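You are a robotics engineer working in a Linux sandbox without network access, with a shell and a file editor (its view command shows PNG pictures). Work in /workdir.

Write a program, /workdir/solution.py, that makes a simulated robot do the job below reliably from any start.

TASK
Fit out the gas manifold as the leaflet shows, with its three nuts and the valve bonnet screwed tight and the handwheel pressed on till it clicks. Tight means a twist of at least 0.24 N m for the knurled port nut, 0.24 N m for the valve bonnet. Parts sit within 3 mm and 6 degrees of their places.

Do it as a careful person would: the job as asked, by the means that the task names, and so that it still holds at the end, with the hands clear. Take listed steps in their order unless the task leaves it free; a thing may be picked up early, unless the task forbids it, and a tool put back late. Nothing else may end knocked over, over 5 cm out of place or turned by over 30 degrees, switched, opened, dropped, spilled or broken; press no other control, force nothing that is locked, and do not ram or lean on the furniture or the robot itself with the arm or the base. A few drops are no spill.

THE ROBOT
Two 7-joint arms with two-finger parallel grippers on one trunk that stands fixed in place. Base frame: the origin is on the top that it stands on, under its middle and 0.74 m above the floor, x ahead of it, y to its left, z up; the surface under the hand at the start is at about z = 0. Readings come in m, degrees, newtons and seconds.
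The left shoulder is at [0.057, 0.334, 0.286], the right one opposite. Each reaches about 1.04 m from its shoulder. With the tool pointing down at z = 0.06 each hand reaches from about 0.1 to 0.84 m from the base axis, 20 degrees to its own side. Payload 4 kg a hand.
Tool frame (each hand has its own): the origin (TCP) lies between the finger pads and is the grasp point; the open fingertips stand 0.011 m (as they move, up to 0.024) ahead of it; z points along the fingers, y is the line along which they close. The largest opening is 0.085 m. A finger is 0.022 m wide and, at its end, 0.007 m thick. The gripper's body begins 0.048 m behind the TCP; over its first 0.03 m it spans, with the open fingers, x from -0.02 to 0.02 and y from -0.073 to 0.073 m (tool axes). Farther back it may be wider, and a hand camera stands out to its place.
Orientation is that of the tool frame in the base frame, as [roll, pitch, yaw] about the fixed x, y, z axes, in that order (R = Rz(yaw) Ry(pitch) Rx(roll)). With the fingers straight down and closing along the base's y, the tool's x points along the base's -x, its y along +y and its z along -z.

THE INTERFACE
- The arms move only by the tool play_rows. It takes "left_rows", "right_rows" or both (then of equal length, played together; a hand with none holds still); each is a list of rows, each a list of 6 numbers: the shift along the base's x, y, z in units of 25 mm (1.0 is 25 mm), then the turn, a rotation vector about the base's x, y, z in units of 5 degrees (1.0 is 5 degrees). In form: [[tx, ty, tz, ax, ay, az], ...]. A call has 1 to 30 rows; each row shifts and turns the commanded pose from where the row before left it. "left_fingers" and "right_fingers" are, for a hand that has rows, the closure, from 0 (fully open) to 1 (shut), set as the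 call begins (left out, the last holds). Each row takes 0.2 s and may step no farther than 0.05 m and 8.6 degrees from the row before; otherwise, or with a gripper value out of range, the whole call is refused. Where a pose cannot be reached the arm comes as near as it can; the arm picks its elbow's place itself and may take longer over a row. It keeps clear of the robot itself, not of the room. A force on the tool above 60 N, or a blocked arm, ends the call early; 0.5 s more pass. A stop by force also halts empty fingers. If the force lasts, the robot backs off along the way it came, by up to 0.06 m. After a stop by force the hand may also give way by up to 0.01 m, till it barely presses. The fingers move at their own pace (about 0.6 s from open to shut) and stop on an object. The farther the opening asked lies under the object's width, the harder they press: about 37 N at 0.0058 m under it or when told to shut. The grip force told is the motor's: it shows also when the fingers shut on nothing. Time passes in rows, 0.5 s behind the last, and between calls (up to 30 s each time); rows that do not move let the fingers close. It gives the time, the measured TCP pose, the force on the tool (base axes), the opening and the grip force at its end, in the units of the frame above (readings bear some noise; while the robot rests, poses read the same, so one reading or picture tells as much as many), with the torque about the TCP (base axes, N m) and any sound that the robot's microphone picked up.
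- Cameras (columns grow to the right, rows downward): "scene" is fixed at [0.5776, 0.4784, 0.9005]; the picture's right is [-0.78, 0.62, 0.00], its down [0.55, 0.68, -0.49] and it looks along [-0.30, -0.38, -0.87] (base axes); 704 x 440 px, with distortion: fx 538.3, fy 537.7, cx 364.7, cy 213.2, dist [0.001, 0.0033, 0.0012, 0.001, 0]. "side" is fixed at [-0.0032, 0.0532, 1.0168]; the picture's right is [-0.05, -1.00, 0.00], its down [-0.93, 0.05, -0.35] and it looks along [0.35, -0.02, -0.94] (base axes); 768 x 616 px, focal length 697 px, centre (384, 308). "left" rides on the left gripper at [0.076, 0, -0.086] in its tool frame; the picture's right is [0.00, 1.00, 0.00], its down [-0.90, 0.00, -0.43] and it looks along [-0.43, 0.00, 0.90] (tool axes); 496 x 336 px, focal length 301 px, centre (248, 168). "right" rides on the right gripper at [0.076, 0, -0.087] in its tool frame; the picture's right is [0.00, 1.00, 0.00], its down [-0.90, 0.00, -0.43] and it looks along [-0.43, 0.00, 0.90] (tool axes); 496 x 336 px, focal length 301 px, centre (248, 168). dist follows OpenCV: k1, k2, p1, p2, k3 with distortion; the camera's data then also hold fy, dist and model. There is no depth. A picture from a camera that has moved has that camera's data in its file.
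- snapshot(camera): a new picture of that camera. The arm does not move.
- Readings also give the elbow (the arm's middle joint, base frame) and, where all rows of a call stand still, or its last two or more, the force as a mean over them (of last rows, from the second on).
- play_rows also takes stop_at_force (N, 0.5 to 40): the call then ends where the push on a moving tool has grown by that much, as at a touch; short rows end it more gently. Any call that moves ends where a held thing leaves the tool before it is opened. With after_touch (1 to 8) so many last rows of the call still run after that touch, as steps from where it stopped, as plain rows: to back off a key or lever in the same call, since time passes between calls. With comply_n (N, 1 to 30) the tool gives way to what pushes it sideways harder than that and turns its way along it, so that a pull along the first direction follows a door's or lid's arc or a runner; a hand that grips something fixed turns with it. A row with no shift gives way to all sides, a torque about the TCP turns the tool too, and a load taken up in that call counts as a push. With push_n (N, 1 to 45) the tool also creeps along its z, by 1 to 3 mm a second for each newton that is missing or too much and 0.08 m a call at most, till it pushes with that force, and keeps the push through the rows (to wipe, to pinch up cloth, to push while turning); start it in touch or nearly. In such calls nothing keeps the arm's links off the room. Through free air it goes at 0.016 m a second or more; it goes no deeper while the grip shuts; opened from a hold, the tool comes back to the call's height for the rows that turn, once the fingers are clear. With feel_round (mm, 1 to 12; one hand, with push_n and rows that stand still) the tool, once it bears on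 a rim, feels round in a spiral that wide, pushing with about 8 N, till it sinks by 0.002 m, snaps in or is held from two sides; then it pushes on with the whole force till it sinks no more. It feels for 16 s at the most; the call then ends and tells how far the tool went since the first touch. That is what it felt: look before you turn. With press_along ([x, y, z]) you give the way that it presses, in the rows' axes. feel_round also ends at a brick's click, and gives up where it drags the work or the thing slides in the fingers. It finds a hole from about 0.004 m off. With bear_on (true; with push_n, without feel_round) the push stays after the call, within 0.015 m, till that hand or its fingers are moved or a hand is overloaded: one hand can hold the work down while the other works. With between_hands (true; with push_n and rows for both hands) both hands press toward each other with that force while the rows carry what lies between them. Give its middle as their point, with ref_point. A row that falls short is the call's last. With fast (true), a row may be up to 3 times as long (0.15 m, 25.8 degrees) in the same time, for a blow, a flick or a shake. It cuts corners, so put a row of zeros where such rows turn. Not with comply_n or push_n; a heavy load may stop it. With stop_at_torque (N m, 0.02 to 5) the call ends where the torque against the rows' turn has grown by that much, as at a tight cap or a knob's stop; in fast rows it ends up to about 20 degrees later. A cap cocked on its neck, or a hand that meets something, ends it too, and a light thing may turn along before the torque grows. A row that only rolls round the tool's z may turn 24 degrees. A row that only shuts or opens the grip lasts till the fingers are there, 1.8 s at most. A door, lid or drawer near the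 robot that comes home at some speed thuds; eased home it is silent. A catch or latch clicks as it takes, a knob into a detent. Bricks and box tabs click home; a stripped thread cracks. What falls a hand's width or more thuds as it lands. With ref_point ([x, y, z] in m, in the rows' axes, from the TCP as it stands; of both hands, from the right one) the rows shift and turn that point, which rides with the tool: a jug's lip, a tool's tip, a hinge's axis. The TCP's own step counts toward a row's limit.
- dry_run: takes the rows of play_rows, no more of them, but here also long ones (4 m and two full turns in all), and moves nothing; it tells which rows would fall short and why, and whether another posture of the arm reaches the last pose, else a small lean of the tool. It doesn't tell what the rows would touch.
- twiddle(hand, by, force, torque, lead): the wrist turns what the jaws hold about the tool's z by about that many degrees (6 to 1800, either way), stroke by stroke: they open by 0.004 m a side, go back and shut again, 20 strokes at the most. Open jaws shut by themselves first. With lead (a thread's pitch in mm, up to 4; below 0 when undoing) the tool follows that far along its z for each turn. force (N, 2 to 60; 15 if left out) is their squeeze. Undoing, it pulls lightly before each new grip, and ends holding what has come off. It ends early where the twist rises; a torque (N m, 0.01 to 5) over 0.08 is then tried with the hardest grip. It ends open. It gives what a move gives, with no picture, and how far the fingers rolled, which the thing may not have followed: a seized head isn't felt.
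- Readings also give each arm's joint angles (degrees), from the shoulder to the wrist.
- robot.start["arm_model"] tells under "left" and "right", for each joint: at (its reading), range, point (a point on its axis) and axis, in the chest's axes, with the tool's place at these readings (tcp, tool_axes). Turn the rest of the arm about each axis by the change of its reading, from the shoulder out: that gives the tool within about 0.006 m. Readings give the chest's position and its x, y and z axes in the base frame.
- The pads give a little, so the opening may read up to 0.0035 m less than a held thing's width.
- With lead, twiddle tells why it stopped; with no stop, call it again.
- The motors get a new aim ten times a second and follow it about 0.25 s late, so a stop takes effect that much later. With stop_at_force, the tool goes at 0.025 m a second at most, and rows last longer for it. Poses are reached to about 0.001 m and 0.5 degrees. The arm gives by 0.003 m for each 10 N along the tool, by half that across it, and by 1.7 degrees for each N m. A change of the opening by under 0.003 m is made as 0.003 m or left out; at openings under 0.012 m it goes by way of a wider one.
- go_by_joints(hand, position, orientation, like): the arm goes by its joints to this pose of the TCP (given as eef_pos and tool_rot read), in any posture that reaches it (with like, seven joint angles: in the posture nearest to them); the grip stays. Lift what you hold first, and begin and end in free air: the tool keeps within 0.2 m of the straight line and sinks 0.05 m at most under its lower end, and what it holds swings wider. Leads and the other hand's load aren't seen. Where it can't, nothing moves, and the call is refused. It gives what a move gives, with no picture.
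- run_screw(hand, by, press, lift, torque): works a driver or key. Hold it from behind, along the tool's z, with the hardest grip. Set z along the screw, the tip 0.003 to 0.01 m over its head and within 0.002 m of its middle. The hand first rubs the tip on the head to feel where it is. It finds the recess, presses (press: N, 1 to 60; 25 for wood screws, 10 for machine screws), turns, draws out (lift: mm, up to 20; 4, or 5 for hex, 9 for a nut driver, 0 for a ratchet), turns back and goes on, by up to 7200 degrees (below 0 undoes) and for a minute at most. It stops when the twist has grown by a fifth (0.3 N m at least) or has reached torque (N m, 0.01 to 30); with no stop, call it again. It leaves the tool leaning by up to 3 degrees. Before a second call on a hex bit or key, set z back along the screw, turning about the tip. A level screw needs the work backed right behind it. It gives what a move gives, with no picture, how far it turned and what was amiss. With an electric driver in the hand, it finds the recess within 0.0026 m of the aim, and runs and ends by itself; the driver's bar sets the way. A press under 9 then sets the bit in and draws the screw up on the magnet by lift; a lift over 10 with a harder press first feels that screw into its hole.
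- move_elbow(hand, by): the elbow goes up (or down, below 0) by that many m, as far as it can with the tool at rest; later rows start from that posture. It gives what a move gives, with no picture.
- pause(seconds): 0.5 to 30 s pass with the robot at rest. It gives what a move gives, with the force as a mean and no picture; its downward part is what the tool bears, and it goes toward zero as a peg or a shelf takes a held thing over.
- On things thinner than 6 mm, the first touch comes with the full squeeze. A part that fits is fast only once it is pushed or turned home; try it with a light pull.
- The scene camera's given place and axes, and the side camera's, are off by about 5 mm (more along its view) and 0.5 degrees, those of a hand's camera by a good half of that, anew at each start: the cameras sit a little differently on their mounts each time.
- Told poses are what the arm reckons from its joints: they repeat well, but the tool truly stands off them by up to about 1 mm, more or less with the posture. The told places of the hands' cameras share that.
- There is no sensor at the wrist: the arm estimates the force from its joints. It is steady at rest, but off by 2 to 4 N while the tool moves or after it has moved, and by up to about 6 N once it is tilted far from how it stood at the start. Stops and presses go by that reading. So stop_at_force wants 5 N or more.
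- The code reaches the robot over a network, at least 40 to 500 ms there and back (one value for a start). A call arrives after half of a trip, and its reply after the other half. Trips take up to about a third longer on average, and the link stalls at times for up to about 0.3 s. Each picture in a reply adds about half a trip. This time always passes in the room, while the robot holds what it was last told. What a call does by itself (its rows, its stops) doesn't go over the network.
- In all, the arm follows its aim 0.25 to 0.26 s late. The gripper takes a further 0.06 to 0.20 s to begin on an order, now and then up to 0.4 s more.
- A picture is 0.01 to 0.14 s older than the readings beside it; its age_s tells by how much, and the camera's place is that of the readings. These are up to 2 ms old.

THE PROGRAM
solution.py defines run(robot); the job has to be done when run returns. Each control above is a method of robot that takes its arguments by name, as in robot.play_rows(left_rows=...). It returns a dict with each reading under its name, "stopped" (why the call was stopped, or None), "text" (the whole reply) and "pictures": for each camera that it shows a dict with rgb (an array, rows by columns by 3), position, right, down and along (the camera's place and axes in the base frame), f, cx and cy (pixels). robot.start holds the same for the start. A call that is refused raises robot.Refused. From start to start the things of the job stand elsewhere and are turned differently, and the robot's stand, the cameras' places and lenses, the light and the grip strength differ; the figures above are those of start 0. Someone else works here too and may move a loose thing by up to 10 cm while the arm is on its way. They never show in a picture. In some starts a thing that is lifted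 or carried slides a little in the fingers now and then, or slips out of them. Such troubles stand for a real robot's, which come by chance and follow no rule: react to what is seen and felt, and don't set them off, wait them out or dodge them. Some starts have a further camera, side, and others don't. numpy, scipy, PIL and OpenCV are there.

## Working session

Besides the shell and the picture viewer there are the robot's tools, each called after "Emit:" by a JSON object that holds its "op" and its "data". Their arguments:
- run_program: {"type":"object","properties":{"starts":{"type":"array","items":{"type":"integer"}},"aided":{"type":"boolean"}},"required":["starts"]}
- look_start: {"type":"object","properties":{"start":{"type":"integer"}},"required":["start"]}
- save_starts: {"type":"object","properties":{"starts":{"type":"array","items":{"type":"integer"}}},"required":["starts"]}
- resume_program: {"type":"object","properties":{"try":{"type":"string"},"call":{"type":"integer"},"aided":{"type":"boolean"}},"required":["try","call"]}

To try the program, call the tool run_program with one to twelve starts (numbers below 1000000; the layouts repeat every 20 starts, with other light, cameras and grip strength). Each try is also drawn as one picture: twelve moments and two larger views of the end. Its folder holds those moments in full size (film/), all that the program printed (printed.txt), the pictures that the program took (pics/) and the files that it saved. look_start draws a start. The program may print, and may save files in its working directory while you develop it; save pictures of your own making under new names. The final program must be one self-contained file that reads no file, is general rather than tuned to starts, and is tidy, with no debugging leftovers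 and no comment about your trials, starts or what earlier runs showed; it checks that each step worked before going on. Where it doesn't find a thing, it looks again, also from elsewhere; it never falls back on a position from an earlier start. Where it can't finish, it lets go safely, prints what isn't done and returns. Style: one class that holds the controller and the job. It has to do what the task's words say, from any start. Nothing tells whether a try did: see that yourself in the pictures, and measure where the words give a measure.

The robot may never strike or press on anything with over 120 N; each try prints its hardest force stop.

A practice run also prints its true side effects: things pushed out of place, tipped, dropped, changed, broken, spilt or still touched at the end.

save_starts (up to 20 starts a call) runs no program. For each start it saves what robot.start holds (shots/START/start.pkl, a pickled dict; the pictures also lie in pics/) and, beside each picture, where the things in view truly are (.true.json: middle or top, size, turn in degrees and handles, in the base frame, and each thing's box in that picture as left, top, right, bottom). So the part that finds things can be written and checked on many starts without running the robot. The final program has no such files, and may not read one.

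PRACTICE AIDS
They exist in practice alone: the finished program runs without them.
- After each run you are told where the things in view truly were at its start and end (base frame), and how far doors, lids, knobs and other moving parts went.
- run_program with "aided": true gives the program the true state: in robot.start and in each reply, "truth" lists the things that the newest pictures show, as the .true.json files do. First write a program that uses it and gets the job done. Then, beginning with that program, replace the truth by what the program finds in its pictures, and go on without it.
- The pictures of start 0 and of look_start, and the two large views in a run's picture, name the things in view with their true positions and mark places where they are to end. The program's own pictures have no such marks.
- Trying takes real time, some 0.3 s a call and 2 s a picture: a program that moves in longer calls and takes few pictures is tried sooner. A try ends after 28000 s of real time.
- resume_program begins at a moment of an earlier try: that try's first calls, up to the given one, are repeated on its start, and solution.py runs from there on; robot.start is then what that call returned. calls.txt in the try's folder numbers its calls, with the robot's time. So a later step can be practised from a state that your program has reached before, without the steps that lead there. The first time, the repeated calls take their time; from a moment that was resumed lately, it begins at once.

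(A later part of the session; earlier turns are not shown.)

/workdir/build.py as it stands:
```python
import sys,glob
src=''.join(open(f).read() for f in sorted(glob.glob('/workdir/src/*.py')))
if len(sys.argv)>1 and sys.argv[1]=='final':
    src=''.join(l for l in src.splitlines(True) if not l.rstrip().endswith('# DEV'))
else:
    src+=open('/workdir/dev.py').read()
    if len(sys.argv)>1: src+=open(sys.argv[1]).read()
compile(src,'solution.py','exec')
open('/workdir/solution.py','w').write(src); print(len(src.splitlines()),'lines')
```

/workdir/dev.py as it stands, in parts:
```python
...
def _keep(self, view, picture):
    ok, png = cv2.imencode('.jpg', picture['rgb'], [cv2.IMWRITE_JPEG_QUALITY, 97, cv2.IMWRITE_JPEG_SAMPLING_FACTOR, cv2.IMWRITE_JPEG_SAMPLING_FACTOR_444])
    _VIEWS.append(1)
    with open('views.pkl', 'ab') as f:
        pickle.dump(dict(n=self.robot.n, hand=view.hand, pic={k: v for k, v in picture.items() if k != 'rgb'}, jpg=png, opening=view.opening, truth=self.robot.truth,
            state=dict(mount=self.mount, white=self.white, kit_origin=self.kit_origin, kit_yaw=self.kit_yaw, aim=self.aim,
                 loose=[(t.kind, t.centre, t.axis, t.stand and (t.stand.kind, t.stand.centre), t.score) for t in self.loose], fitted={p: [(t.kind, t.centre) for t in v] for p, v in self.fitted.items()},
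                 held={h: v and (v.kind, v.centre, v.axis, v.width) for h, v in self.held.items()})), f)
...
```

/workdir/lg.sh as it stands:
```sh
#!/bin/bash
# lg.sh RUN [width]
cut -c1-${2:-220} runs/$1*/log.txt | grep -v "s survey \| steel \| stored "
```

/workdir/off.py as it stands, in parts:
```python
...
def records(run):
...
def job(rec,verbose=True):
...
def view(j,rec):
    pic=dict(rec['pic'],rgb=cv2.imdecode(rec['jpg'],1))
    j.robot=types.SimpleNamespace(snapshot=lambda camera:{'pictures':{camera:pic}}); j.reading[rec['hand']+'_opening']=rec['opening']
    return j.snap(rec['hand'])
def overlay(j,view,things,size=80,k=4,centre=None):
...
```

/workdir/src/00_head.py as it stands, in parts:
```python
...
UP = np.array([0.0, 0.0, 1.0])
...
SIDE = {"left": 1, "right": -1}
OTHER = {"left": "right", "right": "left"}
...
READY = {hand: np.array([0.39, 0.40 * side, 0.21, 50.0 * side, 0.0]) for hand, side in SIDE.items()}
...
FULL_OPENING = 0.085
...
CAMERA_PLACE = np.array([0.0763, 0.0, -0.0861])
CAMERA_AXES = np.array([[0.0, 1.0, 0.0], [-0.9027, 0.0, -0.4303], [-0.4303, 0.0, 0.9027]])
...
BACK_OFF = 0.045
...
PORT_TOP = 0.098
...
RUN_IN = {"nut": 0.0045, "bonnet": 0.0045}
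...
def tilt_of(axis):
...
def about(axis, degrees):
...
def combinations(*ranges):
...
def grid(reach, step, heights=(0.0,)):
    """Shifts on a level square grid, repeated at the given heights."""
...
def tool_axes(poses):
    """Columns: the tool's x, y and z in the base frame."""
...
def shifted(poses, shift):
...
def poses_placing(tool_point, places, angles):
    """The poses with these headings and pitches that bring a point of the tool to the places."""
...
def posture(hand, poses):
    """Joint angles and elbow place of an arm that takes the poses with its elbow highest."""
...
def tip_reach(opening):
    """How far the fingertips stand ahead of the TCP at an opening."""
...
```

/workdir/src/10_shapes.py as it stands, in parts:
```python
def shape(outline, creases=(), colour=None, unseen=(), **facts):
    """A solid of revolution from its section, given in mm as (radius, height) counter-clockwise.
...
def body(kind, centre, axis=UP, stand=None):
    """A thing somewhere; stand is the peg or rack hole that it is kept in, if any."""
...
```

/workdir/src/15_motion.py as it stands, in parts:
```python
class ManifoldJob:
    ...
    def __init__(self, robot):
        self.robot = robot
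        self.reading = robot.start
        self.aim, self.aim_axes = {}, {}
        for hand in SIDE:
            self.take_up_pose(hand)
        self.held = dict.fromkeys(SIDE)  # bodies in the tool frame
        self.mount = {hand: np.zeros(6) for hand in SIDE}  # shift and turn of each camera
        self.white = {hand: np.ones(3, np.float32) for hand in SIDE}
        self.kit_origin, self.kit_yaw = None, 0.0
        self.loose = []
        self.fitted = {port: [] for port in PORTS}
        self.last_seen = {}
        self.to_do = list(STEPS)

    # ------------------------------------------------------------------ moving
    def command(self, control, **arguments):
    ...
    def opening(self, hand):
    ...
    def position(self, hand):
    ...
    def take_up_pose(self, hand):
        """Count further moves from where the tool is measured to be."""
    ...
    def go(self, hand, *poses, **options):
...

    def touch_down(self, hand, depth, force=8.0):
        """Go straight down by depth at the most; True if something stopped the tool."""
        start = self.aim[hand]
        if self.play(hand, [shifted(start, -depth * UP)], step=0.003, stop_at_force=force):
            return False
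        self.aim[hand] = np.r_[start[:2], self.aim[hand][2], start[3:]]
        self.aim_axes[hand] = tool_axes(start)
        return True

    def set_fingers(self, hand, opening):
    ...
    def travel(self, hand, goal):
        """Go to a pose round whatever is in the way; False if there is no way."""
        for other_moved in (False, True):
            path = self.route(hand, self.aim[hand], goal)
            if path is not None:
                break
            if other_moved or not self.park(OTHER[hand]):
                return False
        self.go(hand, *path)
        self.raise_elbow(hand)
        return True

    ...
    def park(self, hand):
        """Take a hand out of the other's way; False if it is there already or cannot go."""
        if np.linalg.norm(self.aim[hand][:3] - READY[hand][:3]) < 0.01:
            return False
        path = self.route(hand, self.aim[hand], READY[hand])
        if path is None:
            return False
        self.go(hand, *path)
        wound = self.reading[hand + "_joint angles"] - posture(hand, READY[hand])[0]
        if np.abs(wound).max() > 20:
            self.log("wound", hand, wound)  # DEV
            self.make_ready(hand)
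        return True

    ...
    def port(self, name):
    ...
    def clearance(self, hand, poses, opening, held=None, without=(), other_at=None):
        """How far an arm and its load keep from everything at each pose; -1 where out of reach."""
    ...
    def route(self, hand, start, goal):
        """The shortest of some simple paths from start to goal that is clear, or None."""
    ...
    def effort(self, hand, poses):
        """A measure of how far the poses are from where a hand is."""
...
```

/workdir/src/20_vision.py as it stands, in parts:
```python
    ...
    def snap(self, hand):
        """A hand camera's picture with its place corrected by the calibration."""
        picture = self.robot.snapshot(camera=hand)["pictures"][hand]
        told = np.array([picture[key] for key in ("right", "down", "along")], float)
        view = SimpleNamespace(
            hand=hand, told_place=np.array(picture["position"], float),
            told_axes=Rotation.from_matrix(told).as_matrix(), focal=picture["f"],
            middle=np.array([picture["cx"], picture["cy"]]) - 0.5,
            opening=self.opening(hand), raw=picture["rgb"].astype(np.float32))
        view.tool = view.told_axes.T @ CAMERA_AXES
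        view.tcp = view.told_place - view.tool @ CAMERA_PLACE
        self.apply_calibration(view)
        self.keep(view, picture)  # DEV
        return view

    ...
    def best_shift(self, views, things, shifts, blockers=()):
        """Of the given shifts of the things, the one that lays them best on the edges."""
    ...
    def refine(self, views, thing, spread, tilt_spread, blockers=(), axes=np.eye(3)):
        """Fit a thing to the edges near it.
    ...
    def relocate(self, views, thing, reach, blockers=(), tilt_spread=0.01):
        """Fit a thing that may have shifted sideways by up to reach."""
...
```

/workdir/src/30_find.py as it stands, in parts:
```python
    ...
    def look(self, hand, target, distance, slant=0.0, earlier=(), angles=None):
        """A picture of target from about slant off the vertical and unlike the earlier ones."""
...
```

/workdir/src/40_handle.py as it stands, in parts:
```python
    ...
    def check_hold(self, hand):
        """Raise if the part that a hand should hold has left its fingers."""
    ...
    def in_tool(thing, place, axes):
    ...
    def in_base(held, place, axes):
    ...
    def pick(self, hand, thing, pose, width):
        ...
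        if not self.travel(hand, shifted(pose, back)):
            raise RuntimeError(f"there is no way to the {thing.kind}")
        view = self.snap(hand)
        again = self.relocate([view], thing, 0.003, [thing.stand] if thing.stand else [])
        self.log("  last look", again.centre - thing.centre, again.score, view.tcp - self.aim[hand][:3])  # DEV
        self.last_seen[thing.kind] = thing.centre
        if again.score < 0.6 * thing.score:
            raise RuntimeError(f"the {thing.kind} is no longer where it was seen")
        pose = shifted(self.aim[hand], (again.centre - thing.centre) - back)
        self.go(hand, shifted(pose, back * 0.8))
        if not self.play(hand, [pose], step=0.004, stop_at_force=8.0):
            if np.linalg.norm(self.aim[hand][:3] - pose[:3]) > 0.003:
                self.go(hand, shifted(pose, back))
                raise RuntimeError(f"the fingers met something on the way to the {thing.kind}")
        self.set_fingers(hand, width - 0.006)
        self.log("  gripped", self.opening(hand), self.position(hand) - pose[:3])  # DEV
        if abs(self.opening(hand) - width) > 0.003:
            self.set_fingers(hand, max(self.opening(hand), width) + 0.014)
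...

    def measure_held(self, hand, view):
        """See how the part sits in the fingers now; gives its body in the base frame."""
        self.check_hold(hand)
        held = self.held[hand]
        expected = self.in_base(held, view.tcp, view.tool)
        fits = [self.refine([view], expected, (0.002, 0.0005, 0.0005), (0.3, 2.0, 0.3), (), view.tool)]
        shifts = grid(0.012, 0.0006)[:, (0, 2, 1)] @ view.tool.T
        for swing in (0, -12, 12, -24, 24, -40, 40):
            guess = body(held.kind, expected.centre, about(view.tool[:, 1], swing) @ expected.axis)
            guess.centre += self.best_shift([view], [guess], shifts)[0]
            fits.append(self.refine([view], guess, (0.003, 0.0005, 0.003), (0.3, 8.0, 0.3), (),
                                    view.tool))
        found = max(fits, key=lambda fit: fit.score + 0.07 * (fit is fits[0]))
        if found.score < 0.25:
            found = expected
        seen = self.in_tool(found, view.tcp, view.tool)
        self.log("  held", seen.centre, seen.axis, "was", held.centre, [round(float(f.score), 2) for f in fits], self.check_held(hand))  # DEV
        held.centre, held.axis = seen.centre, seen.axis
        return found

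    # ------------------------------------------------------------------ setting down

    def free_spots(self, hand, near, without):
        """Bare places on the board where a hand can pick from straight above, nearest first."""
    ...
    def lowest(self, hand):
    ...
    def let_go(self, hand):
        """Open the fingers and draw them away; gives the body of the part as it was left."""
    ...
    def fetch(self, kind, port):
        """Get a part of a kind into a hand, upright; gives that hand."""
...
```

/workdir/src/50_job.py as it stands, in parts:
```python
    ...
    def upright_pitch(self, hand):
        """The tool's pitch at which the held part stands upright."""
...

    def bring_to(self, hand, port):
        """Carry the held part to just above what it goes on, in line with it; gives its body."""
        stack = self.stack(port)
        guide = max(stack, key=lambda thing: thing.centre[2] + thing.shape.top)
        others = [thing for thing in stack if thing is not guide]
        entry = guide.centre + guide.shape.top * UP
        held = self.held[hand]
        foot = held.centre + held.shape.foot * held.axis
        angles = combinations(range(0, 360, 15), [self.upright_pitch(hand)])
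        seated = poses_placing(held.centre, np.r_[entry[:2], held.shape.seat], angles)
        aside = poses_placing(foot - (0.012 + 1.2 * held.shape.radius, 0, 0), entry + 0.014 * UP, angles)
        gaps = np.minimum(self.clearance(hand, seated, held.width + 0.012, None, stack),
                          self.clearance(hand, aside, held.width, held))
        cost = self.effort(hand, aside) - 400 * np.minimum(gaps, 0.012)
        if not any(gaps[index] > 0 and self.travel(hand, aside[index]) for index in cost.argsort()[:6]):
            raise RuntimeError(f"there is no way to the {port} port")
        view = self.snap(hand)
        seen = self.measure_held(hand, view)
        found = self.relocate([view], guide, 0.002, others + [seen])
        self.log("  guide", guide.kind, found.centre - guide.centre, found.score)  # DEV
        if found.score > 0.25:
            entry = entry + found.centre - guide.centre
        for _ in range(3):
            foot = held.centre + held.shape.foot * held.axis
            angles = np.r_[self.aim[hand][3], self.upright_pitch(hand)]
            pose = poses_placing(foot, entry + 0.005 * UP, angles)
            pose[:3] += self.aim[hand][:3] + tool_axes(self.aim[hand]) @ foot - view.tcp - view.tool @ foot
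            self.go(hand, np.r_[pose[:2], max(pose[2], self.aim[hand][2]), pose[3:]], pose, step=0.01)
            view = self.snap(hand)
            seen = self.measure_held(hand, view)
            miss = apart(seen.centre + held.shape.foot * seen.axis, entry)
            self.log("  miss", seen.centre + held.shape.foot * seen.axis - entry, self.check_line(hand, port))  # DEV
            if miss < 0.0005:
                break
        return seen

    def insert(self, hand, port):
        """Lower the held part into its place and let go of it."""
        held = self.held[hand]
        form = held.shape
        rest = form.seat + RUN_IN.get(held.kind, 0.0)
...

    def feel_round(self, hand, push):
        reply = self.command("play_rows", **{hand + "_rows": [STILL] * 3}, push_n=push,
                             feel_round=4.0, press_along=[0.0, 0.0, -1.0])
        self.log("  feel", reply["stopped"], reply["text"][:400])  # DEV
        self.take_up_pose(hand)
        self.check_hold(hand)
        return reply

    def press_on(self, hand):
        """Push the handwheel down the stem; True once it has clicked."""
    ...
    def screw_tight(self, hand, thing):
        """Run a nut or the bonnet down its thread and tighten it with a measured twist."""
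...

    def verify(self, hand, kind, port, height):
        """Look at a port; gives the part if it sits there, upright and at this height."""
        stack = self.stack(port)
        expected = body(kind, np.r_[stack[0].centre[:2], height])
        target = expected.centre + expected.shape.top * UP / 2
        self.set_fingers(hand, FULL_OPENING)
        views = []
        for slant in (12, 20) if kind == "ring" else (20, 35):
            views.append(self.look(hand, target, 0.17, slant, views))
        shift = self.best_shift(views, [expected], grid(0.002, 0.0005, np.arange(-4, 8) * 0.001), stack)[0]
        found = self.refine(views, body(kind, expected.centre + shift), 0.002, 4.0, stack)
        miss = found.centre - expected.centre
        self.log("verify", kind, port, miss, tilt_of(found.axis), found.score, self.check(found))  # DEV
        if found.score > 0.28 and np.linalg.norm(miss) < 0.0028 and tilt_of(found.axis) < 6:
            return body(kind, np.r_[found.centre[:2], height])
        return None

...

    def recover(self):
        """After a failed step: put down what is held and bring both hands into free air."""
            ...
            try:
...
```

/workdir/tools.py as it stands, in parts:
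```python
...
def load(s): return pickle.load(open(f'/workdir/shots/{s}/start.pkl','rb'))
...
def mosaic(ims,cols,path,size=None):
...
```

View /workdir/tmp/a.png

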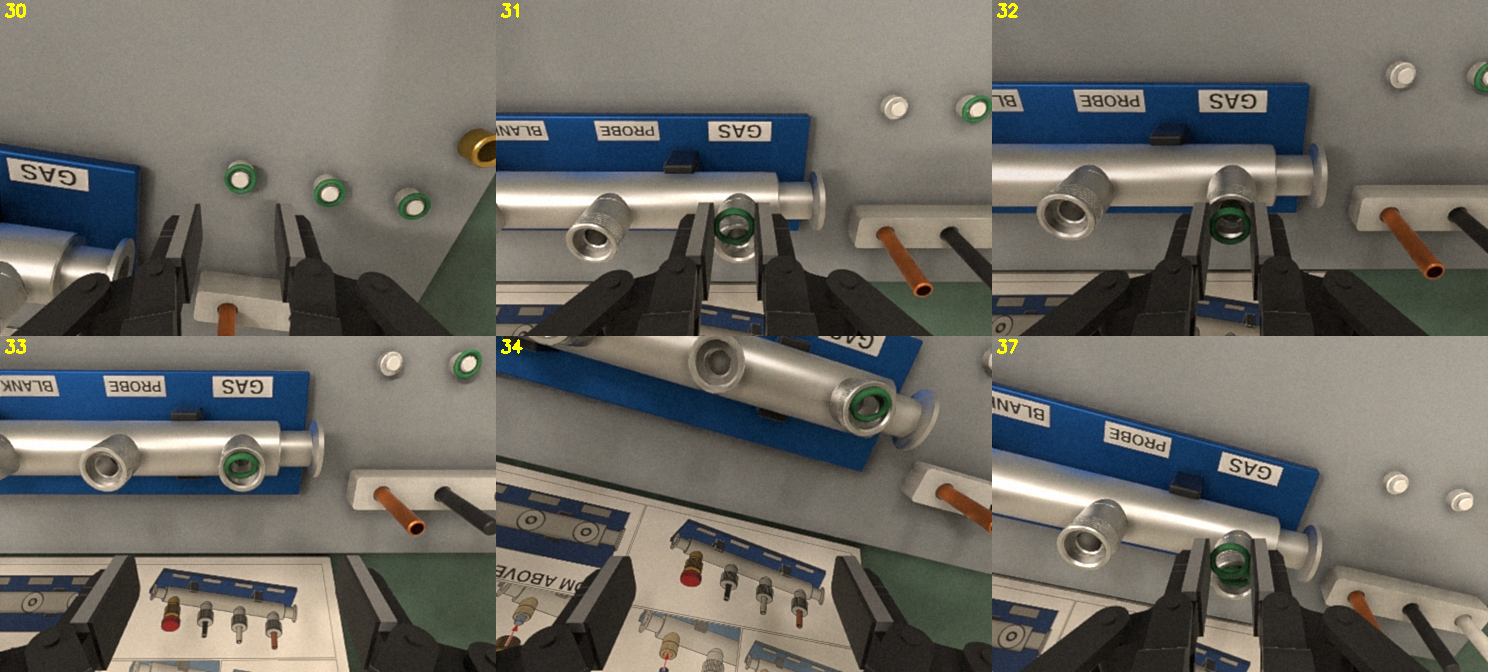

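```bash
cd /workdir && cat > t3.py <<'E'
from off import *
R=records('012'); ims=[]
for p in (31,32,37,38,39,40,45,46):
    r=R[p-1]; j=job(r); v=view(j,r); h=j.held[r['hand']]
    e=j.in_base(h,v.tcp,v.tool)
    t=min([t for t in r['truth'] if 'ring' in t['name']],key=lambda t:np.linalg.norm(t['centre']-e.centre))
    out=[]
    for sp in ((0.01,0.001,0.01),(0.0005,0.0005,0.003)):
        f=j.refine([v],j.refine([v],e,sp,(0.3,2,0.3),(),v.tool),sp,(0.3,2,0.3),(),v.tool); out.append((j.in_tool(f,v.tcp,v.tool).centre*1000).round(1))
    print(p,((t['centre']-v.tcp)@v.tool*1000).round(1),out); ims.append(overlay(j,v,[f],80,4))
mosaic(ims,4,'tmp/a.png')
E
python t3.py
```

```text
31 [-0.2 -0.4 18.2] [array([-3.2,  0.5, 21.2]), array([-1.8,  0.6, 19.4])]
32 [ 0.1  0.3 17.7] [array([-2.3,  0.4, 20.6]), array([-3. ,  0.3, 21.6])]
37 [-1.   0.3 19.8] [array([-3.6,  0.5, 22.8]), array([-2. ,  0.5, 20.7])]
38 [-1.2  0.1 20.4] [array([-2.6,  0.5, 22. ]), array([-2.3,  0.5, 21.5])]
39 [-1.6 -0.1 20.6] [array([-3.1,  0.4, 22.5]), array([-2.1,  0.4, 21.3])]
40 [-1.3 -0.2 20.7] [array([-2.6,  0.4, 21.9]), array([-2.1,  0.4, 21.2])]
45 [-1.  -0.1 20. ] [array([-2.7,  0.5, 21.8]), array([-1.3,  0.6, 19.9])]
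46 [-1.2 -0.5 19.5] [array([-2.4,  0.5, 21.9]), array([-2. ,  0.5, 21.2])]
```

View /workdir/tmp/a.png

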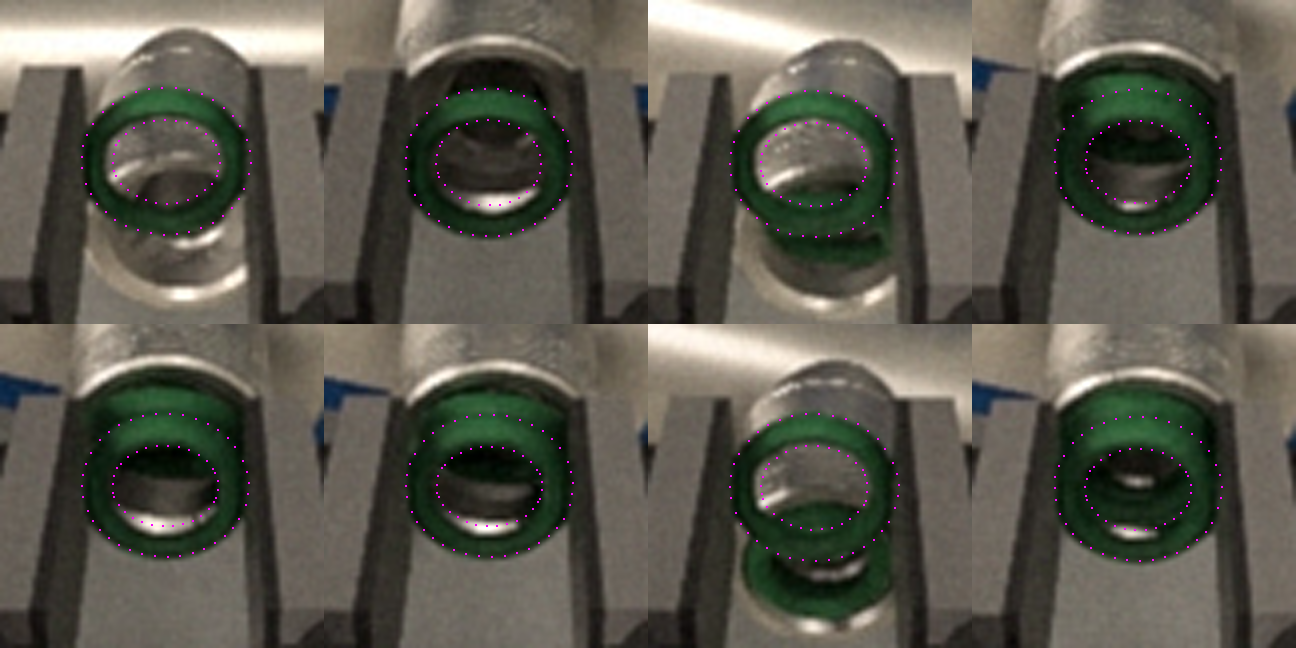

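```bash
cd /workdir && cat > t4.py <<'E'
from off import *
for s in range(0,20,2):
    S=load(s)
    for h in SIDE:
        p=S['pictures'][h]; T=Rotation.from_euler('xyz',S[h+'_tool_rot'],degrees=True).as_matrix()
        A=np.array([p[k] for k in ('right','down','along')])
        print(s,h,((np.array(p['position'])-S[h+'_eef_pos'])@T*1000).round(1),Rotation.from_matrix((A@T).T@CAMERA_AXES).as_rotvec(degrees=True).round(2),p['f'],p['cx'],p['cy'],p['rgb'].shape,list(p.keys())[7:] if s==0 else '')
E
python t4.py
```

```text
0 left [ 75.8  -0.3 -85.3] [-0.07 -0.04  0.06] 301.2 248.0 168.0 (336, 496, 3) ['age_s', 'rgb']
0 right [ 76.3   0.2 -86.3] [ 0.02 -0.    0.07] 301.2 248.0 168.0 (336, 496, 3) ['age_s', 'rgb']
2 left [ 76.1   0.1 -86.3] [ 0.1   0.04 -0.04] 301.2 248.0 168.0 (336, 496, 3) 
2 right [ 76.5   0.1 -86.2] [ 0.07 -0.03 -0.01] 301.2 248.0 168.0 (336, 496, 3) 
4 left [ 76.5  -0.4 -85.9] [ 0.03  0.   -0.  ] 301.2 248.0 168.0 (336, 496, 3) 
4 right [ 76.4  -0.4 -86.3] [-0.02 -0.   -0.01] 301.2 248.0 168.0 (336, 496, 3) 
6 left [ 76.5  -0.4 -85.7] [-0.    0.02  0.02] 301.2 248.0 168.0 (336, 496, 3) 
6 right [ 76.7  -0.1 -86.2] [-0.02 -0.05  0.01] 301.2 248.0 168.0 (336, 496, 3) 
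8 left [ 76.1   0.3 -85.8] [-0.11  0.06 -0.03] 301.2 248.0 168.0 (336, 496, 3) 
8 right [ 76.1   0.2 -86.4] [-0.06  0.03 -0.01] 301.2 248.0 168.0 (336, 496, 3) 
10 left [ 76.2   0.2 -85.9] [ 0.    0.05 -0.05] 301.2 248.0 168.0 (336, 496, 3) 
10 right [ 76.3  -0.4 -86.4] [-0.06 -0.02 -0.04] 301.2 248.0 168.0 (336, 496, 3) 
12 left [ 76.    0.1 -86.1] [-0.01  0.02 -0.  ] 301.2 248.0 168.0 (336, 496, 3) 
12 right [ 76.   -0.  -86.3] [-0.04  0.08  0.02] 301.2 248.0 168.0 (336, 496, 3) 
14 left [ 76.8  -0.5 -85.7] [ 0.01 -0.06  0.03] 301.2 248.0 168.0 (336, 496, 3) 
14 right [ 76.4  -0.  -86.2] [-0.02 -0.01  0.07] 301.2 248.0 168.0 (336, 496, 3) 
16 left [ 75.8   0.2 -86.1] [0.01 0.01 0.06] 301.2 248.0 168.0 (336, 496, 3) 
16 right [ 76.2   0.  -86.2] [-0.01  0.   -0.03] 301.2 248.0 168.0 (336, 496, 3) 
18 left [ 76.5   0.2 -86.3] [0.   0.05 0.01] 301.2 248.0 168.0 (336, 496, 3) 
18 right [ 76.5   0.3 -86.4] [-0.02 -0.05  0.04] 301.2 248.0 168.0 (336, 496, 3) 
```

```bash
cd /workdir && cat > ed.py <<'E'
def sub(p,a,b):
    p='/workdir/src/'+p if p[0].isdigit() else p
    s=open(p).read(); assert s.count(a)==1,(p,a,s.count(a)); open(p,'w').write(s.replace(a,b))
def cut(p,start,end,new):
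    p='/workdir/src/'+p if p[0].isdigit() else p
    s=open(p).read(); a=s.index(start); b=s.index(end,a) if end else len(s); open(p,'w').write(s[:a]+new+s[b:])
E
python - <<'E'
from ed import *
sub('20_vision.py','''        picture = self.robot.snapshot(camera=hand)["pictures"][hand]
''','''        picture = self.command("snapshot", camera=hand)["pictures"][hand]
''')
sub('20_vision.py','''        view.tool = view.told_axes.T @ CAMERA_AXES
        view.tcp = view.told_place - view.tool @ CAMERA_PLACE
''','''        view.tcp, view.tool = self.position(hand), view.told_axes.T @ CAMERA_AXES
''')
sub('dev.py',"opening=view.opening, truth","opening=view.opening, tcp=view.tcp, truth")
sub('off.py',"{'pictures':{camera:pic}})","{'pictures':{camera:pic},'left_opening':0.085,'right_opening':0.085,camera+'_opening':rec['opening'],camera+'_eef_pos':rec.get('tcp',tcp)},Refused=KeyError)")
sub('off.py',"    j.robot=types","    tcp=np.array(pic['position'])-np.array([pic[k] for k in ('right','down','along')]).T@CAMERA_AXES@CAMERA_PLACE\n    j.robot=types")
sub('15_motion.py','''        for other_moved in (False, True):
''','''        self.take_up_pose(hand)
        for other_moved in (False, True):
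''')
sub('15_motion.py','''        path = self.route(hand, self.aim[hand], READY[hand])
''','''        self.take_up_pose(hand)
        path = self.route(hand, self.aim[hand], READY[hand])
''')
sub('15_motion.py','''    def touch_down(''','''    def line_up(self, hand, place):
        """Correct the tool's level position till it is measured to be over a place."""
        for _ in range(3):
            miss = (place - self.position(hand)) * (1, 1, 0)
            if np.linalg.norm(miss) < 0.0005:
                return
            self.go(hand, shifted(self.aim[hand], 0.8 * miss))
            self.aim[hand][:2] = self.position(hand)[:2]

    def touch_down(''')
cut('40_handle.py','    def measure_held','    # ------------------------------------------------------------------ setting down','''    def measure_held(self, hand, view):
        """See how the part sits in the fingers now; gives its body in the base frame."""
        self.check_hold(hand)
        held = self.held[hand]
        expected = self.in_base(held, view.tcp, view.tool)
        shift = self.best_shift([view], [expected], np.outer(np.arange(-4, 4.1, 0.5) / 1000, view.tool[:, 2]))[0]
        guess = body(held.kind, expected.centre + shift, expected.axis)
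        fits = [self.refine([view], guess, (0.0004, 0.0005, 0.002), (0.3, 2.0, 0.3), (), view.tool)]
        shifts = grid(0.012, 0.0006)[:, (0, 2, 1)] @ view.tool.T
        for swing in (0, -12, 12, -24, 24, -40, 40):
            guess = body(held.kind, expected.centre, about(view.tool[:, 1], swing) @ expected.axis)
            guess.centre += self.best_shift([view], [guess], shifts)[0]
            fits.append(self.refine([view], guess, (0.003, 0.0005, 0.003), (0.3, 8.0, 0.3), (),
                                    view.tool))
        found = max(fits, key=lambda fit: fit.score + 0.07 * (fit is fits[0]))
        if found.score < 0.25:
            found = expected
        seen = self.in_tool(found, view.tcp, view.tool)
        self.log("  held", seen.centre, seen.axis, "was", held.centre, [round(float(f.score), 2) for f in fits], self.check_held(hand))  # DEV
        held.centre, held.axis = seen.centre, seen.axis
        return found

''')
sub('40_handle.py','''        pose = shifted(self.aim[hand], (again.centre - thing.centre) - back)
''','''        self.take_up_pose(hand)
        pose = np.r_[pose[:3] + again.centre - thing.centre, self.aim[hand][3], pose[4]]
''')
cut('50_job.py','    def bring_to','    def feel_round','''    def bring_to(self, hand, port):
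        """Carry the held part to just above what it goes on; gives the pose that would seat it."""
        stack = self.stack(port)
        guide = max(stack, key=lambda thing: thing.centre[2] + thing.shape.top)
        entry = guide.centre + guide.shape.top * UP
        held = self.held[hand]
        rest = held.shape.seat + RUN_IN.get(held.kind, 0.0)
        foot = held.centre + held.shape.foot * held.axis
        angles = combinations(range(0, 360, 15), [self.upright_pitch(hand)])
        seated = poses_placing(held.centre, np.r_[entry[:2], rest], angles)
        aside = shifted(poses_placing(foot, entry + 0.014 * UP, angles),
                        -(held.shape.radius + 0.008) * tool_axes(seated)[..., 0] * (1, 1, 0))
        gaps = np.minimum(self.clearance(hand, seated, held.width + 0.012, None, stack),
                          self.clearance(hand, aside, held.width, held))
        cost = self.effort(hand, aside) - 400 * np.minimum(gaps, 0.012)
        if not any(gaps[index] > 0 and self.travel(hand, aside[index]) for index in cost.argsort()[:6]):
            raise RuntimeError(f"there is no way to the {port} port")
        view = self.snap(hand)
        seen = self.measure_held(hand, view)
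        found = self.relocate([view], guide, 0.002, [*(t for t in stack if t is not guide), seen])
        self.log("  guide", guide.kind, found.centre - guide.centre, found.score)  # DEV
        if found.score > 0.25:
            entry = entry + found.centre - guide.centre
        self.take_up_pose(hand)
        foot = held.centre + held.shape.foot * held.axis
        above = poses_placing(foot, entry + 0.004 * UP, np.r_[self.aim[hand][3], self.upright_pitch(hand)])
        self.go(hand, np.r_[above[:2], max(above[2], self.aim[hand][2]), above[3:]], above, step=0.01)
        self.line_up(hand, above[:3])
        self.log("  above", self.position(hand) - above[:3], self.check_line(hand, port))  # DEV
        return shifted(above, (rest + held.shape.foot - entry[2] - 0.004) * UP)

    def insert(self, hand, port):
        """Lower the held part into its place and let go of it."""
        kind = self.held[hand].kind
        for _ in range(3):
            seated = self.bring_to(hand, port)
            start = self.aim[hand]
            if self.lower(hand, seated):
                break
            self.go(hand, np.r_[self.aim[hand][:2], start[2] + 0.008, start[3:]], step=0.008)
        else:
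            raise RuntimeError(f"the {kind} does not go into place at the {port} port")
        left = self.let_go(hand)
        self.fitted[port].append(body(kind, np.r_[left.centre[:2], left.shape.seat + RUN_IN.get(kind, 0.0)]))

    def lower(self, hand, seated):
        """Go down to the pose that seats the held part, feeling for the way; True once there."""
        def short():
            return self.position(hand)[2] - seated[2]

        kind = self.held[hand].kind
        if kind == "ring":
            self.touch_down(hand, self.lowest(hand) - PORT_TOP - 0.001)
            self.line_up(hand, seated[:3])
            self.log("  down", self.check_line(hand, None))  # DEV
            return True
        self.touch_down(hand, short() + 0.002)
        self.log("  down", short(), self.reading[hand + "_wrist_force"], self.check_line(hand, None))  # DEV
        self.check_hold(hand)
        if kind == "handwheel":
            return self.press_on(hand)
        if short() > 0.003:
            self.feel_round(hand, 10.0)
            self.touch_down(hand, max(short(), 0) + 0.002)
            self.log("  felt", short(), self.check_line(hand, None))  # DEV
        return short() < 0.003

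''')
cut('50_job.py','    def verify','    def recover','''    def verify(self, hand, port):
        """Look at the part last put on a port; True if it sits upright in its place."""
        *beneath, thing = self.stack(port)
        expected = body(thing.kind, np.r_[beneath[0].centre[:2], thing.shape.seat])
        target = expected.centre + expected.shape.top * UP / 2
        self.set_fingers(hand, FULL_OPENING)
        views = []
        for slant in (12, 20) if thing.kind == "ring" else (20, 35):
            views.append(self.look(hand, target, 0.17, slant, views))
        shifts = grid(0.002, 0.0005, np.arange(-4, 8) * 0.001)
        shift = self.best_shift(views, [expected], shifts, beneath)[0]
        found = self.refine(views, body(thing.kind, expected.centre + shift), 0.002, 4.0, beneath)
        miss = found.centre - expected.centre
        self.log("verify", thing.kind, port, miss, tilt_of(found.axis), found.score, self.check(found))  # DEV
        if found.score < 0.28 or np.linalg.norm(miss) > 0.0025 or tilt_of(found.axis) > 6:
            return False
        thing.centre = np.r_[found.centre[:2], thing.shape.seat]
        return True

    def square_up(self, hand, port):
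        """Close the fingers on the part last put on a port, from two sides in turn, to centre it.

        Gives the pose of the last grip if the fingers met the part there, or else None.
        """
        seat, *_, thing = self.stack(port)
        width = 2 * thing.shape.radius
        tips = max(thing.centre[2] + thing.shape.pinch, PORT_TOP + 0.001)
        pose = np.r_[seat.centre[:2], tips + tip_reach(width), self.aim[hand][3], 0]
        for _ in range(2):
            self.set_fingers(hand, width + 0.016)
            roll = posture(hand, pose)[0][6]
            pose[3] += SIDE[hand] * np.copysign(90, roll)
            if not self.travel(hand, shifted(pose, BACK_OFF * UP)):
                raise RuntimeError(f"there is no way to the {port} port")
            self.touch_down(hand, self.position(hand)[2] - pose[2])
            self.line_up(hand, pose[:3])
            self.set_fingers(hand, width - 0.003)
            met = self.opening(hand) > width - 0.0015
            self.log("  square up", met, self.opening(hand), self.position(hand) - pose[:3], self.check_line(hand, None, thing))  # DEV
            if met and thing.kind != "ring":
                self.touch_down(hand, 0.004)
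            self.set_fingers(hand, width + 0.016)
            self.go(hand, shifted(self.aim[hand], BACK_OFF * UP), step=0.012)
        return pose if met else None

    def fit(self, kind, port):
        """Carry out one step of the leaflet, or go on with it where it was left."""
        stack = self.fitted[port]
        if not stack or stack[-1].kind != kind:
            self.insert(self.fetch(kind, port), port)
        hand = self.in_use
        for round_number in range(3):
            if round_number:
                self.square_up(hand, port)
            if kind in RUN_IN:
                self.screw_tight(hand, stack[-1])
            if self.verify(hand, port):
                return
        self.last_seen[kind] = stack.pop().centre
        raise RuntimeError(f"the {kind} does not sit right at the {port} port")

''')
sub('15_motion.py','''        self.park(OTHER[hand])

''','''        self.in_use = hand
        self.park(OTHER[hand])

''')
sub('15_motion.py','        self.last_seen = {}\n','        self.last_seen = {}\n        self.in_use = "left"\n')
E
python build.py
```

```text
1620 lines
```

Emit:
{"op": "run_program", "data": {"starts": [0], "aided": true}}

```text
start 0: the program crashed; ended at 10 s after 4 calls; force stops 0; side effects: none; picture: runs/014_start0/film.png
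truly, at the start (base frame, m): seal ring middle [0.36, 0.37, 0.021], turned -90.0 degrees; brass ferrule middle [0.234, 0.398, 0.017], turned 16.0 degrees; copper inlet pipe middle [0.46, 0.268, 0.049], turned -90.0 degrees; seal ring middle [0.36, 0.315, 0.021], turned -90.0 degrees; brass ferrule middle [0.317, 0.395, 0.017], turned -88.0 degrees; ceramic probe tube middle [0.46, 0.372, 0.049], turned -90.0 degrees; seal ring middle [0.36, 0.26, 0.021], turned -90.0 degrees; brass ferrule middle [0.172, 0.146, 0.007], turned 53.0 degrees; blanking rod middle [0.46, 0.32, 0.049], turned -90.0 degrees; valve poppet middle [0.331, -0.313, 0.024], turned -156.0 degrees; knurled port nut middle [0.186, -0.267, 0.017], turned -131.0 degrees; knurled port nut middle [0.25, 0.097, 0.022], turned 75.0 degrees; knurled port nut middle [0.281, -0.332, 0.022], turned -139.0 degrees; valve bonnet middle [0.465, -0.257, 0.031], turned -144.0 degrees; valve handwheel middle [0.378, -0.325, 0.019], turned 12.0 degrees; gas manifold middle [0.415, 0.03, 0.054], turned -90.0 degrees
truly, at the end (base frame, m): seal ring middle [0.36, 0.37, 0.021], turned -90.0 degrees; brass ferrule middle [0.234, 0.398, 0.017], turned 16.0 degrees; copper inlet pipe middle [0.46, 0.268, 0.049], turned -90.0 degrees; seal ring middle [0.36, 0.315, 0.021], turned -90.0 degrees; brass ferrule middle [0.317, 0.395, 0.017], turned -88.0 degrees; ceramic probe tube middle [0.46, 0.372, 0.049], turned -90.0 degrees; seal ring middle [0.36, 0.26, 0.021], turned -90.0 degrees; brass ferrule middle [0.172, 0.146, 0.007], turned 53.0 degrees; blanking rod middle [0.46, 0.32, 0.049], turned -90.0 degrees; valve poppet middle [0.331, -0.313, 0.024], turned -156.0 degrees; knurled port nut middle [0.186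, -0.267, 0.017], turned -131.0 degrees; knurled port nut middle [0.25, 0.097, 0.022], turned 75.0 degrees; knurled port nut middle [0.281, -0.332, 0.022], turned -139.0 degrees; valve bonnet middle [0.465, -0.257, 0.031], turned -144.0 degrees; valve handwheel middle [0.378, -0.325, 0.019], turned 12.0 degrees; gas manifold middle [0.415, 0.03, 0.054], turned -90.0 degrees
Traceback (most recent call last):
  File "solution.py", line 1617, in run
    try: job.run()
         ~~~~~~~^^
  File "solution.py", line 1551, in run
    self.attempt(self.prepare, tries=2)
    ~~~~~~~~~~~~^^^^^^^^^^^^^^^^^^^^^^^
  File "solution.py", line 1531, in attempt
    return step(*arguments)
  File "solution.py", line 1541, in prepare
    self.find_manifold()
    ~~~~~~~~~~~~~~~~~~^^
  File "solution.py", line 874, in find_manifold
    and self.spot_manifold(self.snap(hand))):
                           ~~~~~~~~~^^^^^^
  File "solution.py", line 549, in snap
    opening=self.opening(hand), raw=picture["rgb"].astype(np.float32))
            ~~~~~~~~~~~~^^^^^^
  File "solution.py", line 315, in opening
    return self.reading[hand + "_opening"]
           ~~~~~~~~~~~~^^^^^^^^^^^^^^^^^^^
KeyError: 'left_opening'
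```

```bash
cd /workdir && ./lg.sh 014 200 | tail -n +10 | head -170
```

```text
 File "solution.py", line 1531, in attempt
 return step(*arguments)
 File "solution.py", line 1541, in prepare
 self.find_manifold()
 ~~~~~~~~~~~~~~~~~~^^
 File "solution.py", line 874, in find_manifold
 and self.spot_manifold(self.snap(hand))):
 ~~~~~~~~~^^^^^^
 File "solution.py", line 549, in snap
 opening=self.opening(hand), raw=picture["rgb"].astype(np.float32))
 ~~~~~~~~~~~~^^^^^^
 File "solution.py", line 315, in opening
 return self.reading[hand + "_opening"]
 ~~~~~~~~~~~~^^^^^^^^^^^^^^^^^^^
KeyError: 'left_opening'
```

```bash
cd /workdir && python - <<'E'
from ed import *
sub('20_vision.py','self.command("snapshot", camera=hand)["pictures"][hand]','self.robot.snapshot(camera=hand)["pictures"][hand]')
sub('off.py',"{'pictures':{camera:pic},'left_opening':0.085,'right_opening':0.085,camera+'_opening':rec['opening'],camera+'_eef_pos':rec.get('tcp',tcp)},Refused=KeyError)","{'pictures':{camera:pic}}); j.reading[rec['hand']+'_eef_pos']=rec.get('tcp',tcp)")
E
python build.py
```

```text
1620 lines
```

Emit:
{"op": "run_program", "data": {"starts": [0], "aided": true}}

```text
start 0: the program ran to its end; ended at 934 s after 522 calls; force stops 0; side effects: none; picture: runs/015_start0/film.png
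truly, at the start (base frame, m): seal ring middle [0.36, 0.37, 0.021], turned -90.0 degrees; brass ferrule middle [0.234, 0.398, 0.017], turned 16.0 degrees; copper inlet pipe middle [0.46, 0.268, 0.049], turned -90.0 degrees; seal ring middle [0.36, 0.315, 0.021], turned -90.0 degrees; brass ferrule middle [0.317, 0.395, 0.017], turned -88.0 degrees; ceramic probe tube middle [0.46, 0.372, 0.049], turned -90.0 degrees; seal ring middle [0.36, 0.26, 0.021], turned -90.0 degrees; brass ferrule middle [0.172, 0.146, 0.007], turned 53.0 degrees; blanking rod middle [0.46, 0.32, 0.049], turned -90.0 degrees; valve poppet middle [0.331, -0.313, 0.024], turned -156.0 degrees; knurled port nut middle [0.186, -0.267, 0.017], turned -131.0 degrees; knurled port nut middle [0.25, 0.097, 0.022], turned 75.0 degrees; knurled port nut middle [0.281, -0.332, 0.022], turned -139.0 degrees; valve bonnet middle [0.465, -0.257, 0.031], turned -144.0 degrees; valve handwheel middle [0.378, -0.325, 0.019], turned 12.0 degrees; gas manifold middle [0.415, 0.03, 0.054], turned -90.0 degrees
truly, at the end (base frame, m): seal ring middle [0.415, 0.07, 0.094], turned -137.0 degrees; brass ferrule middle [0.234, 0.398, 0.017], turned 16.0 degrees; copper inlet pipe middle [0.46, 0.268, 0.049], turned -90.0 degrees; seal ring middle [0.418, 0.147, 0.099], turned -116.0 degrees; brass ferrule middle [0.317, 0.395, 0.017], turned -88.0 degrees; ceramic probe tube middle [0.46, 0.372, 0.049], turned -90.0 degrees; seal ring middle [0.415, 0.15, 0.094], turned -100.0 degrees; brass ferrule middle [0.172, 0.146, 0.007], turned 53.0 degrees; blanking rod middle [0.46, 0.32, 0.049], turned -90.0 degrees; valve poppet middle [0.331, -0.313, 0.024], turned -156.0 degrees; knurled port nut middle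 [0.186, -0.267, 0.017], turned -131.0 degrees; knurled port nut middle [0.25, 0.097, 0.022], turned 75.0 degrees; knurled port nut middle [0.281, -0.332, 0.022], turned -139.0 degrees; valve bonnet middle [0.465, -0.257, 0.031], turned -144.0 degrees; valve handwheel middle [0.378, -0.325, 0.019], turned 12.0 degrees; gas manifold middle [0.415, 0.03, 0.054], turned -90.0 degrees
Stopped: no loose ring was found.
Not done: ring at PROBE, ring at BLANK, ferrule at GAS, ferrule at PROBE, ferrule at BLANK, copper pipe at GAS, ceramic tube at PROBE, blanking rod at BLANK, nut at GAS, nut at PROBE, nut at BLANK, poppet at VENT, bonnet at VENT, handwheel at VENT
```

```bash
cd /workdir && ./lg.sh 015 200 | tail -n +10 | head -190
```

```text
65 p29 114s STEP ('ring', 'GAS')
69 p30 120s inspected ring [0.3597 0.2601 0.0209] 1.4910e-05 [0. 0. 1.] 0.7875 | TRUE [0.36, 0.26, 0.021] tilt 0 err [-0.3 0.1 -0.1]
72 p31 124s  last look [ 0.0005 0.0001 -0. ] 0.7882 [ 0. -0.0002 0.0001]
75 p31 129s  gripped 0.0191 [-0.0002 0.0002 -0. ]
76 p31 130s  lifted [-0.0002 0. 0.0215] | TRUE held [ 0. -0.0003 0.0214] tilt 0 age 0
78 p32 134s  held [-0.0003 -0.0003 0.0212] [-0.0068 0.0002 -1. ] was [-0.0002 0. 0.0215] [0.53, 0.57, 0.59, 0.44, 0.59, 0.39, 0.58, 0.2] | TRUE held [ 0.0001 -0.0003 0.0221] tilt 1 age 0
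78 p32 134s  guide port [-0.0003 0.0007 -0. ] 0.6625
79 p32 136s  above [ 0.0003 -0.0002 0.0007] | TRUE [0.415, 0.15, 0.104] tilt 0 yaw -100.0 age 0
80 p32 137s  down | TRUE [0.415, 0.15, 0.102] tilt 0 yaw -100.0 age 0
87 p34 144s verify ring GAS [-0.0002 0.0011 0.0031] 0.8345 0.7331 | TRUE [0.415, 0.15, 0.094] tilt 0 err [-0.2 0.4 3.1]
91 p34 154s  square up False 0.0168 [-0.0005 0. -0.0001] | TRUE [0.415, 0.15, 0.094] tilt 0 yaw -100.0 age 0
96 p34 163s  elbow left [0.1609 0.17 0.6621] [0.198 0.2598 0.6773] [0.176, 0.2099, 0.6722] [0.0005 0.0003 0.0005]
100 p34 170s  square up False 0.0168 [-0.0004 -0.0002 0.0004] | TRUE [0.415, 0.15, 0.094] tilt 0 yaw -100.0 age 0
107 p36 177s verify ring GAS [-0.0005 0.001 0.0026] 0.7293 0.7293 | TRUE [0.415, 0.15, 0.094] tilt 0 err [-0.4 0.4 2.6]
111 p36 187s  square up False 0.016 [-0. 0.0001 0.0002] | TRUE [0.415, 0.15, 0.094] tilt 0 yaw -100.0 age 0
118 p36 201s  square up False 0.016 [-0.0003 -0.0003 0.0001] | TRUE [0.415, 0.15, 0.094] tilt 0 yaw -100.0 age 0
125 p38 208s verify ring GAS [-0.0004 0.001 0.0028] 1.0226 0.7343 | TRUE [0.415, 0.15, 0.094] tilt 0 err [-0.4 0.4 2.8]
125 p38 208s TROUBLE the ring does not sit right at the GAS port
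128 p39 212s inspected ring [0.3589 0.3146 0.0209] 5.1933e-06 [-0. -0. 1.] 0.7353 | TRUE [0.36, 0.315, 0.021] tilt 0 err [-1.1 -0.4 -0.1]
131 p40 214s  last look [-0.0004 -0.0003 -0. ] 0.7379 [0.0002 0. 0.0001]
134 p40 219s  gripped 0.0195 [ 0.0001 -0.0002 -0. ]
135 p40 220s  lifted [-0.0001 0. 0.0215] | TRUE held [ 0.0027 -0.0006 0.0199] tilt 7 age 0
137 p41 224s  held [-0.0097 -0.0001 0.0342] [ 0.3656 -0.0001 -0.9308] was [-0.0001 0. 0.0215] [0.35, 0.43, 0.47, 0.34, 0.48, 0.24, 0.47, 0.27] | TRUE held [ 0.0022 -0. 0.0199] tilt 8 age 0
137 p41 224s  guide port [-0.0009 0.001 -0. ] 0.6600
138 p41 227s  above [-0.0003 0.0003 -0.0005] | TRUE [0.419, 0.148, 0.12] tilt 23 yaw -117.0 age 0
139 p41 228s  down | TRUE [0.419, 0.148, 0.107] tilt 23 yaw -117.0 age 0
146 p43 236s verify ring GAS [-0.0005 0.0003 0.002 ] 3.3840 0.4546 | TRUE [0.415, 0.15, 0.094] tilt 0 err [-0.5 -0.3 2. ]
146 p43 236s STEP ('ring', 'PROBE')
149 p44 239s inspected ring [0.3589 0.3693 0.0209] 4.5977e-06 [-0. -0. 1.] 0.7451 | TRUE [0.36, 0.37, 0.021] tilt 0 err [-1.1 -0.7 -0.1]
152 p45 241s  last look [-0.0001 0. -0. ] 0.6984 [-0.0003 -0.0001 0.0005]
155 p45 246s  gripped 0.0195 [ 0.0002 0.0003 -0.0004]
156 p45 247s  lifted [-0.0003 0. 0.0211] | TRUE held [ 0.0016 -0.0001 0.0205] tilt 2 age 0
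158 p46 252s  held [-0.0049 0.0001 0.0273] [ 0.0179 -0.0001 -0.9998] was [-0.0003 0. 0.0211] [0.37, 0.49, 0.49, 0.42, 0.49, 0.17, 0.48, 0.21] | TRUE held [0.0014 0.0006 0.0208] tilt 2 age 0
158 p46 252s  guide port [-0.0008 0.0013 0. ] 0.6764
159 p46 254s  above [-0.0002 0.0003 -0.0007] | TRUE [0.419, 0.068, 0.109] tilt 2 yaw -138.0 age 0
160 p46 255s  down | TRUE [0.419, 0.068, 0.102] tilt 2 yaw -138.0 age 0
167 p48 262s verify ring PROBE [ 0.0019 -0.0005 0.0073] 5.4023 0.5287 | TRUE [0.418, 0.068, 0.098] tilt 29 err [-1.2 0.9 3.3]
171 p48 272s  square up False 0.016 [ 0.0005 -0.0001 0. ] | TRUE [0.415, 0.07, 0.094] tilt 0 yaw -137.0 age 0
178 p48 286s  square up False 0.016 [-0.0002 -0.0001 0.0002] | TRUE [0.415, 0.07, 0.094] tilt 0 yaw -137.0 age 0
185 p50 293s verify ring PROBE [0. 0.0008 0.0036] 2.3443 0.6834 | TRUE [0.415, 0.07, 0.094] tilt 0 err [-0.1 0.2 3.6]
188 p50 300s  elbow left [0.1678 0.156 0.6532] [0.2101 0.2198 0.6634] [0.18, 0.175, 0.658] [0.0005 0. 0.0005]
190 p50 305s  square up False 0.0164 [ 0.0002 -0.0002 0.0001] | TRUE [0.415, 0.07, 0.094] tilt 0 yaw -137.0 age 0
196 p50 317s  square up False 0.0164 [ 0.0004 -0.0003 -0.0005] | TRUE [0.415, 0.07, 0.094] tilt 0 yaw -137.0 age 0
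203 p52 325s verify ring PROBE [-0.0001 0.0007 0.0027] 2.2346 0.6133 | TRUE [0.415, 0.07, 0.094] tilt 0 err [-0.2 0.1 2.7]
203 p52 325s TROUBLE the ring does not sit right at the PROBE port
250 p71 416s wound left [25.9761 0.6529 31.3 0.768 -7.2 0.5792 8.8239]
251 p71 418s ready left [ 0.3901 0.3997 0.2094 50.0007 -0.2 ] [-9.3, 10.8, 3.0, 114.1, -0.4, 55.1, 142.5]
289 p86 502s TROUBLE no loose ring was found
299 p90 520s wound right [17.7761 0.2529 21.5 0.268 -5. 0.4792 6.1239]
300 p90 522s ready right [ 0.39 -0.4003 0.2099 -50.1 0.1 ] [-10.0, 10.9, 2.7, 113.9, -0.7, 55.3, 143.0]
355 p113 628s wound left [19.8761 0.2529 23.8 0.568 -5.4 0.1792 6.8239]
356 p113 630s ready left [ 0.3899 0.4004 0.2099 49.8 0. ] [-9.7, 10.8, 3.0, 114.1, -0.6, 55.1, 143.1]
369 p118 656s TROUBLE no loose ring was found
412 p136 731s wound left [22.7761 0.3529 27.2 0.668 -6.3 0.4792 7.6239]
413 p136 733s ready left [ 0.3902 0.3996 0.2099 49.9 0. ] [-10.2, 10.8, 2.3, 114.0, -0.6, 55.2, 142.8]
442 p148 786s TROUBLE no loose ring was found
485 p165 861s wound left [22.9761 0.0529 27.5 1.068 -6.1 -0.1208 7.3239]
486 p165 863s ready left [ 0.3905 0.4002 0.2098 49.9 0. ] [-9.6, 10.9, 3.0, 113.9, -0.6, 55.2, 143.0]
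521 p179 932s TROUBLE no loose ring was found
522 p179 934s END cpu 49.5543
```

```bash
cd /workdir && cat > t3.py <<'E'
from off import *
R=records('015'); ims=[]
for p in (32,41,46,33,34,49,50,47):
    r=R[p-1]; j=job(r); v=view(j,r)
    c=v.tcp if j.held['left'] else j.port('GAS' if p<40 else 'PROBE').centre
    t=min([t for t in r['truth'] if 'ring' in t['name']],key=lambda t:np.linalg.norm(t['centre']-c))
    ims.append(overlay(j,v,[body('ring',t['centre'])],70,5))
mosaic(ims,4,'tmp/a.png')
E
python t3.py
```

```text
(no output)
```

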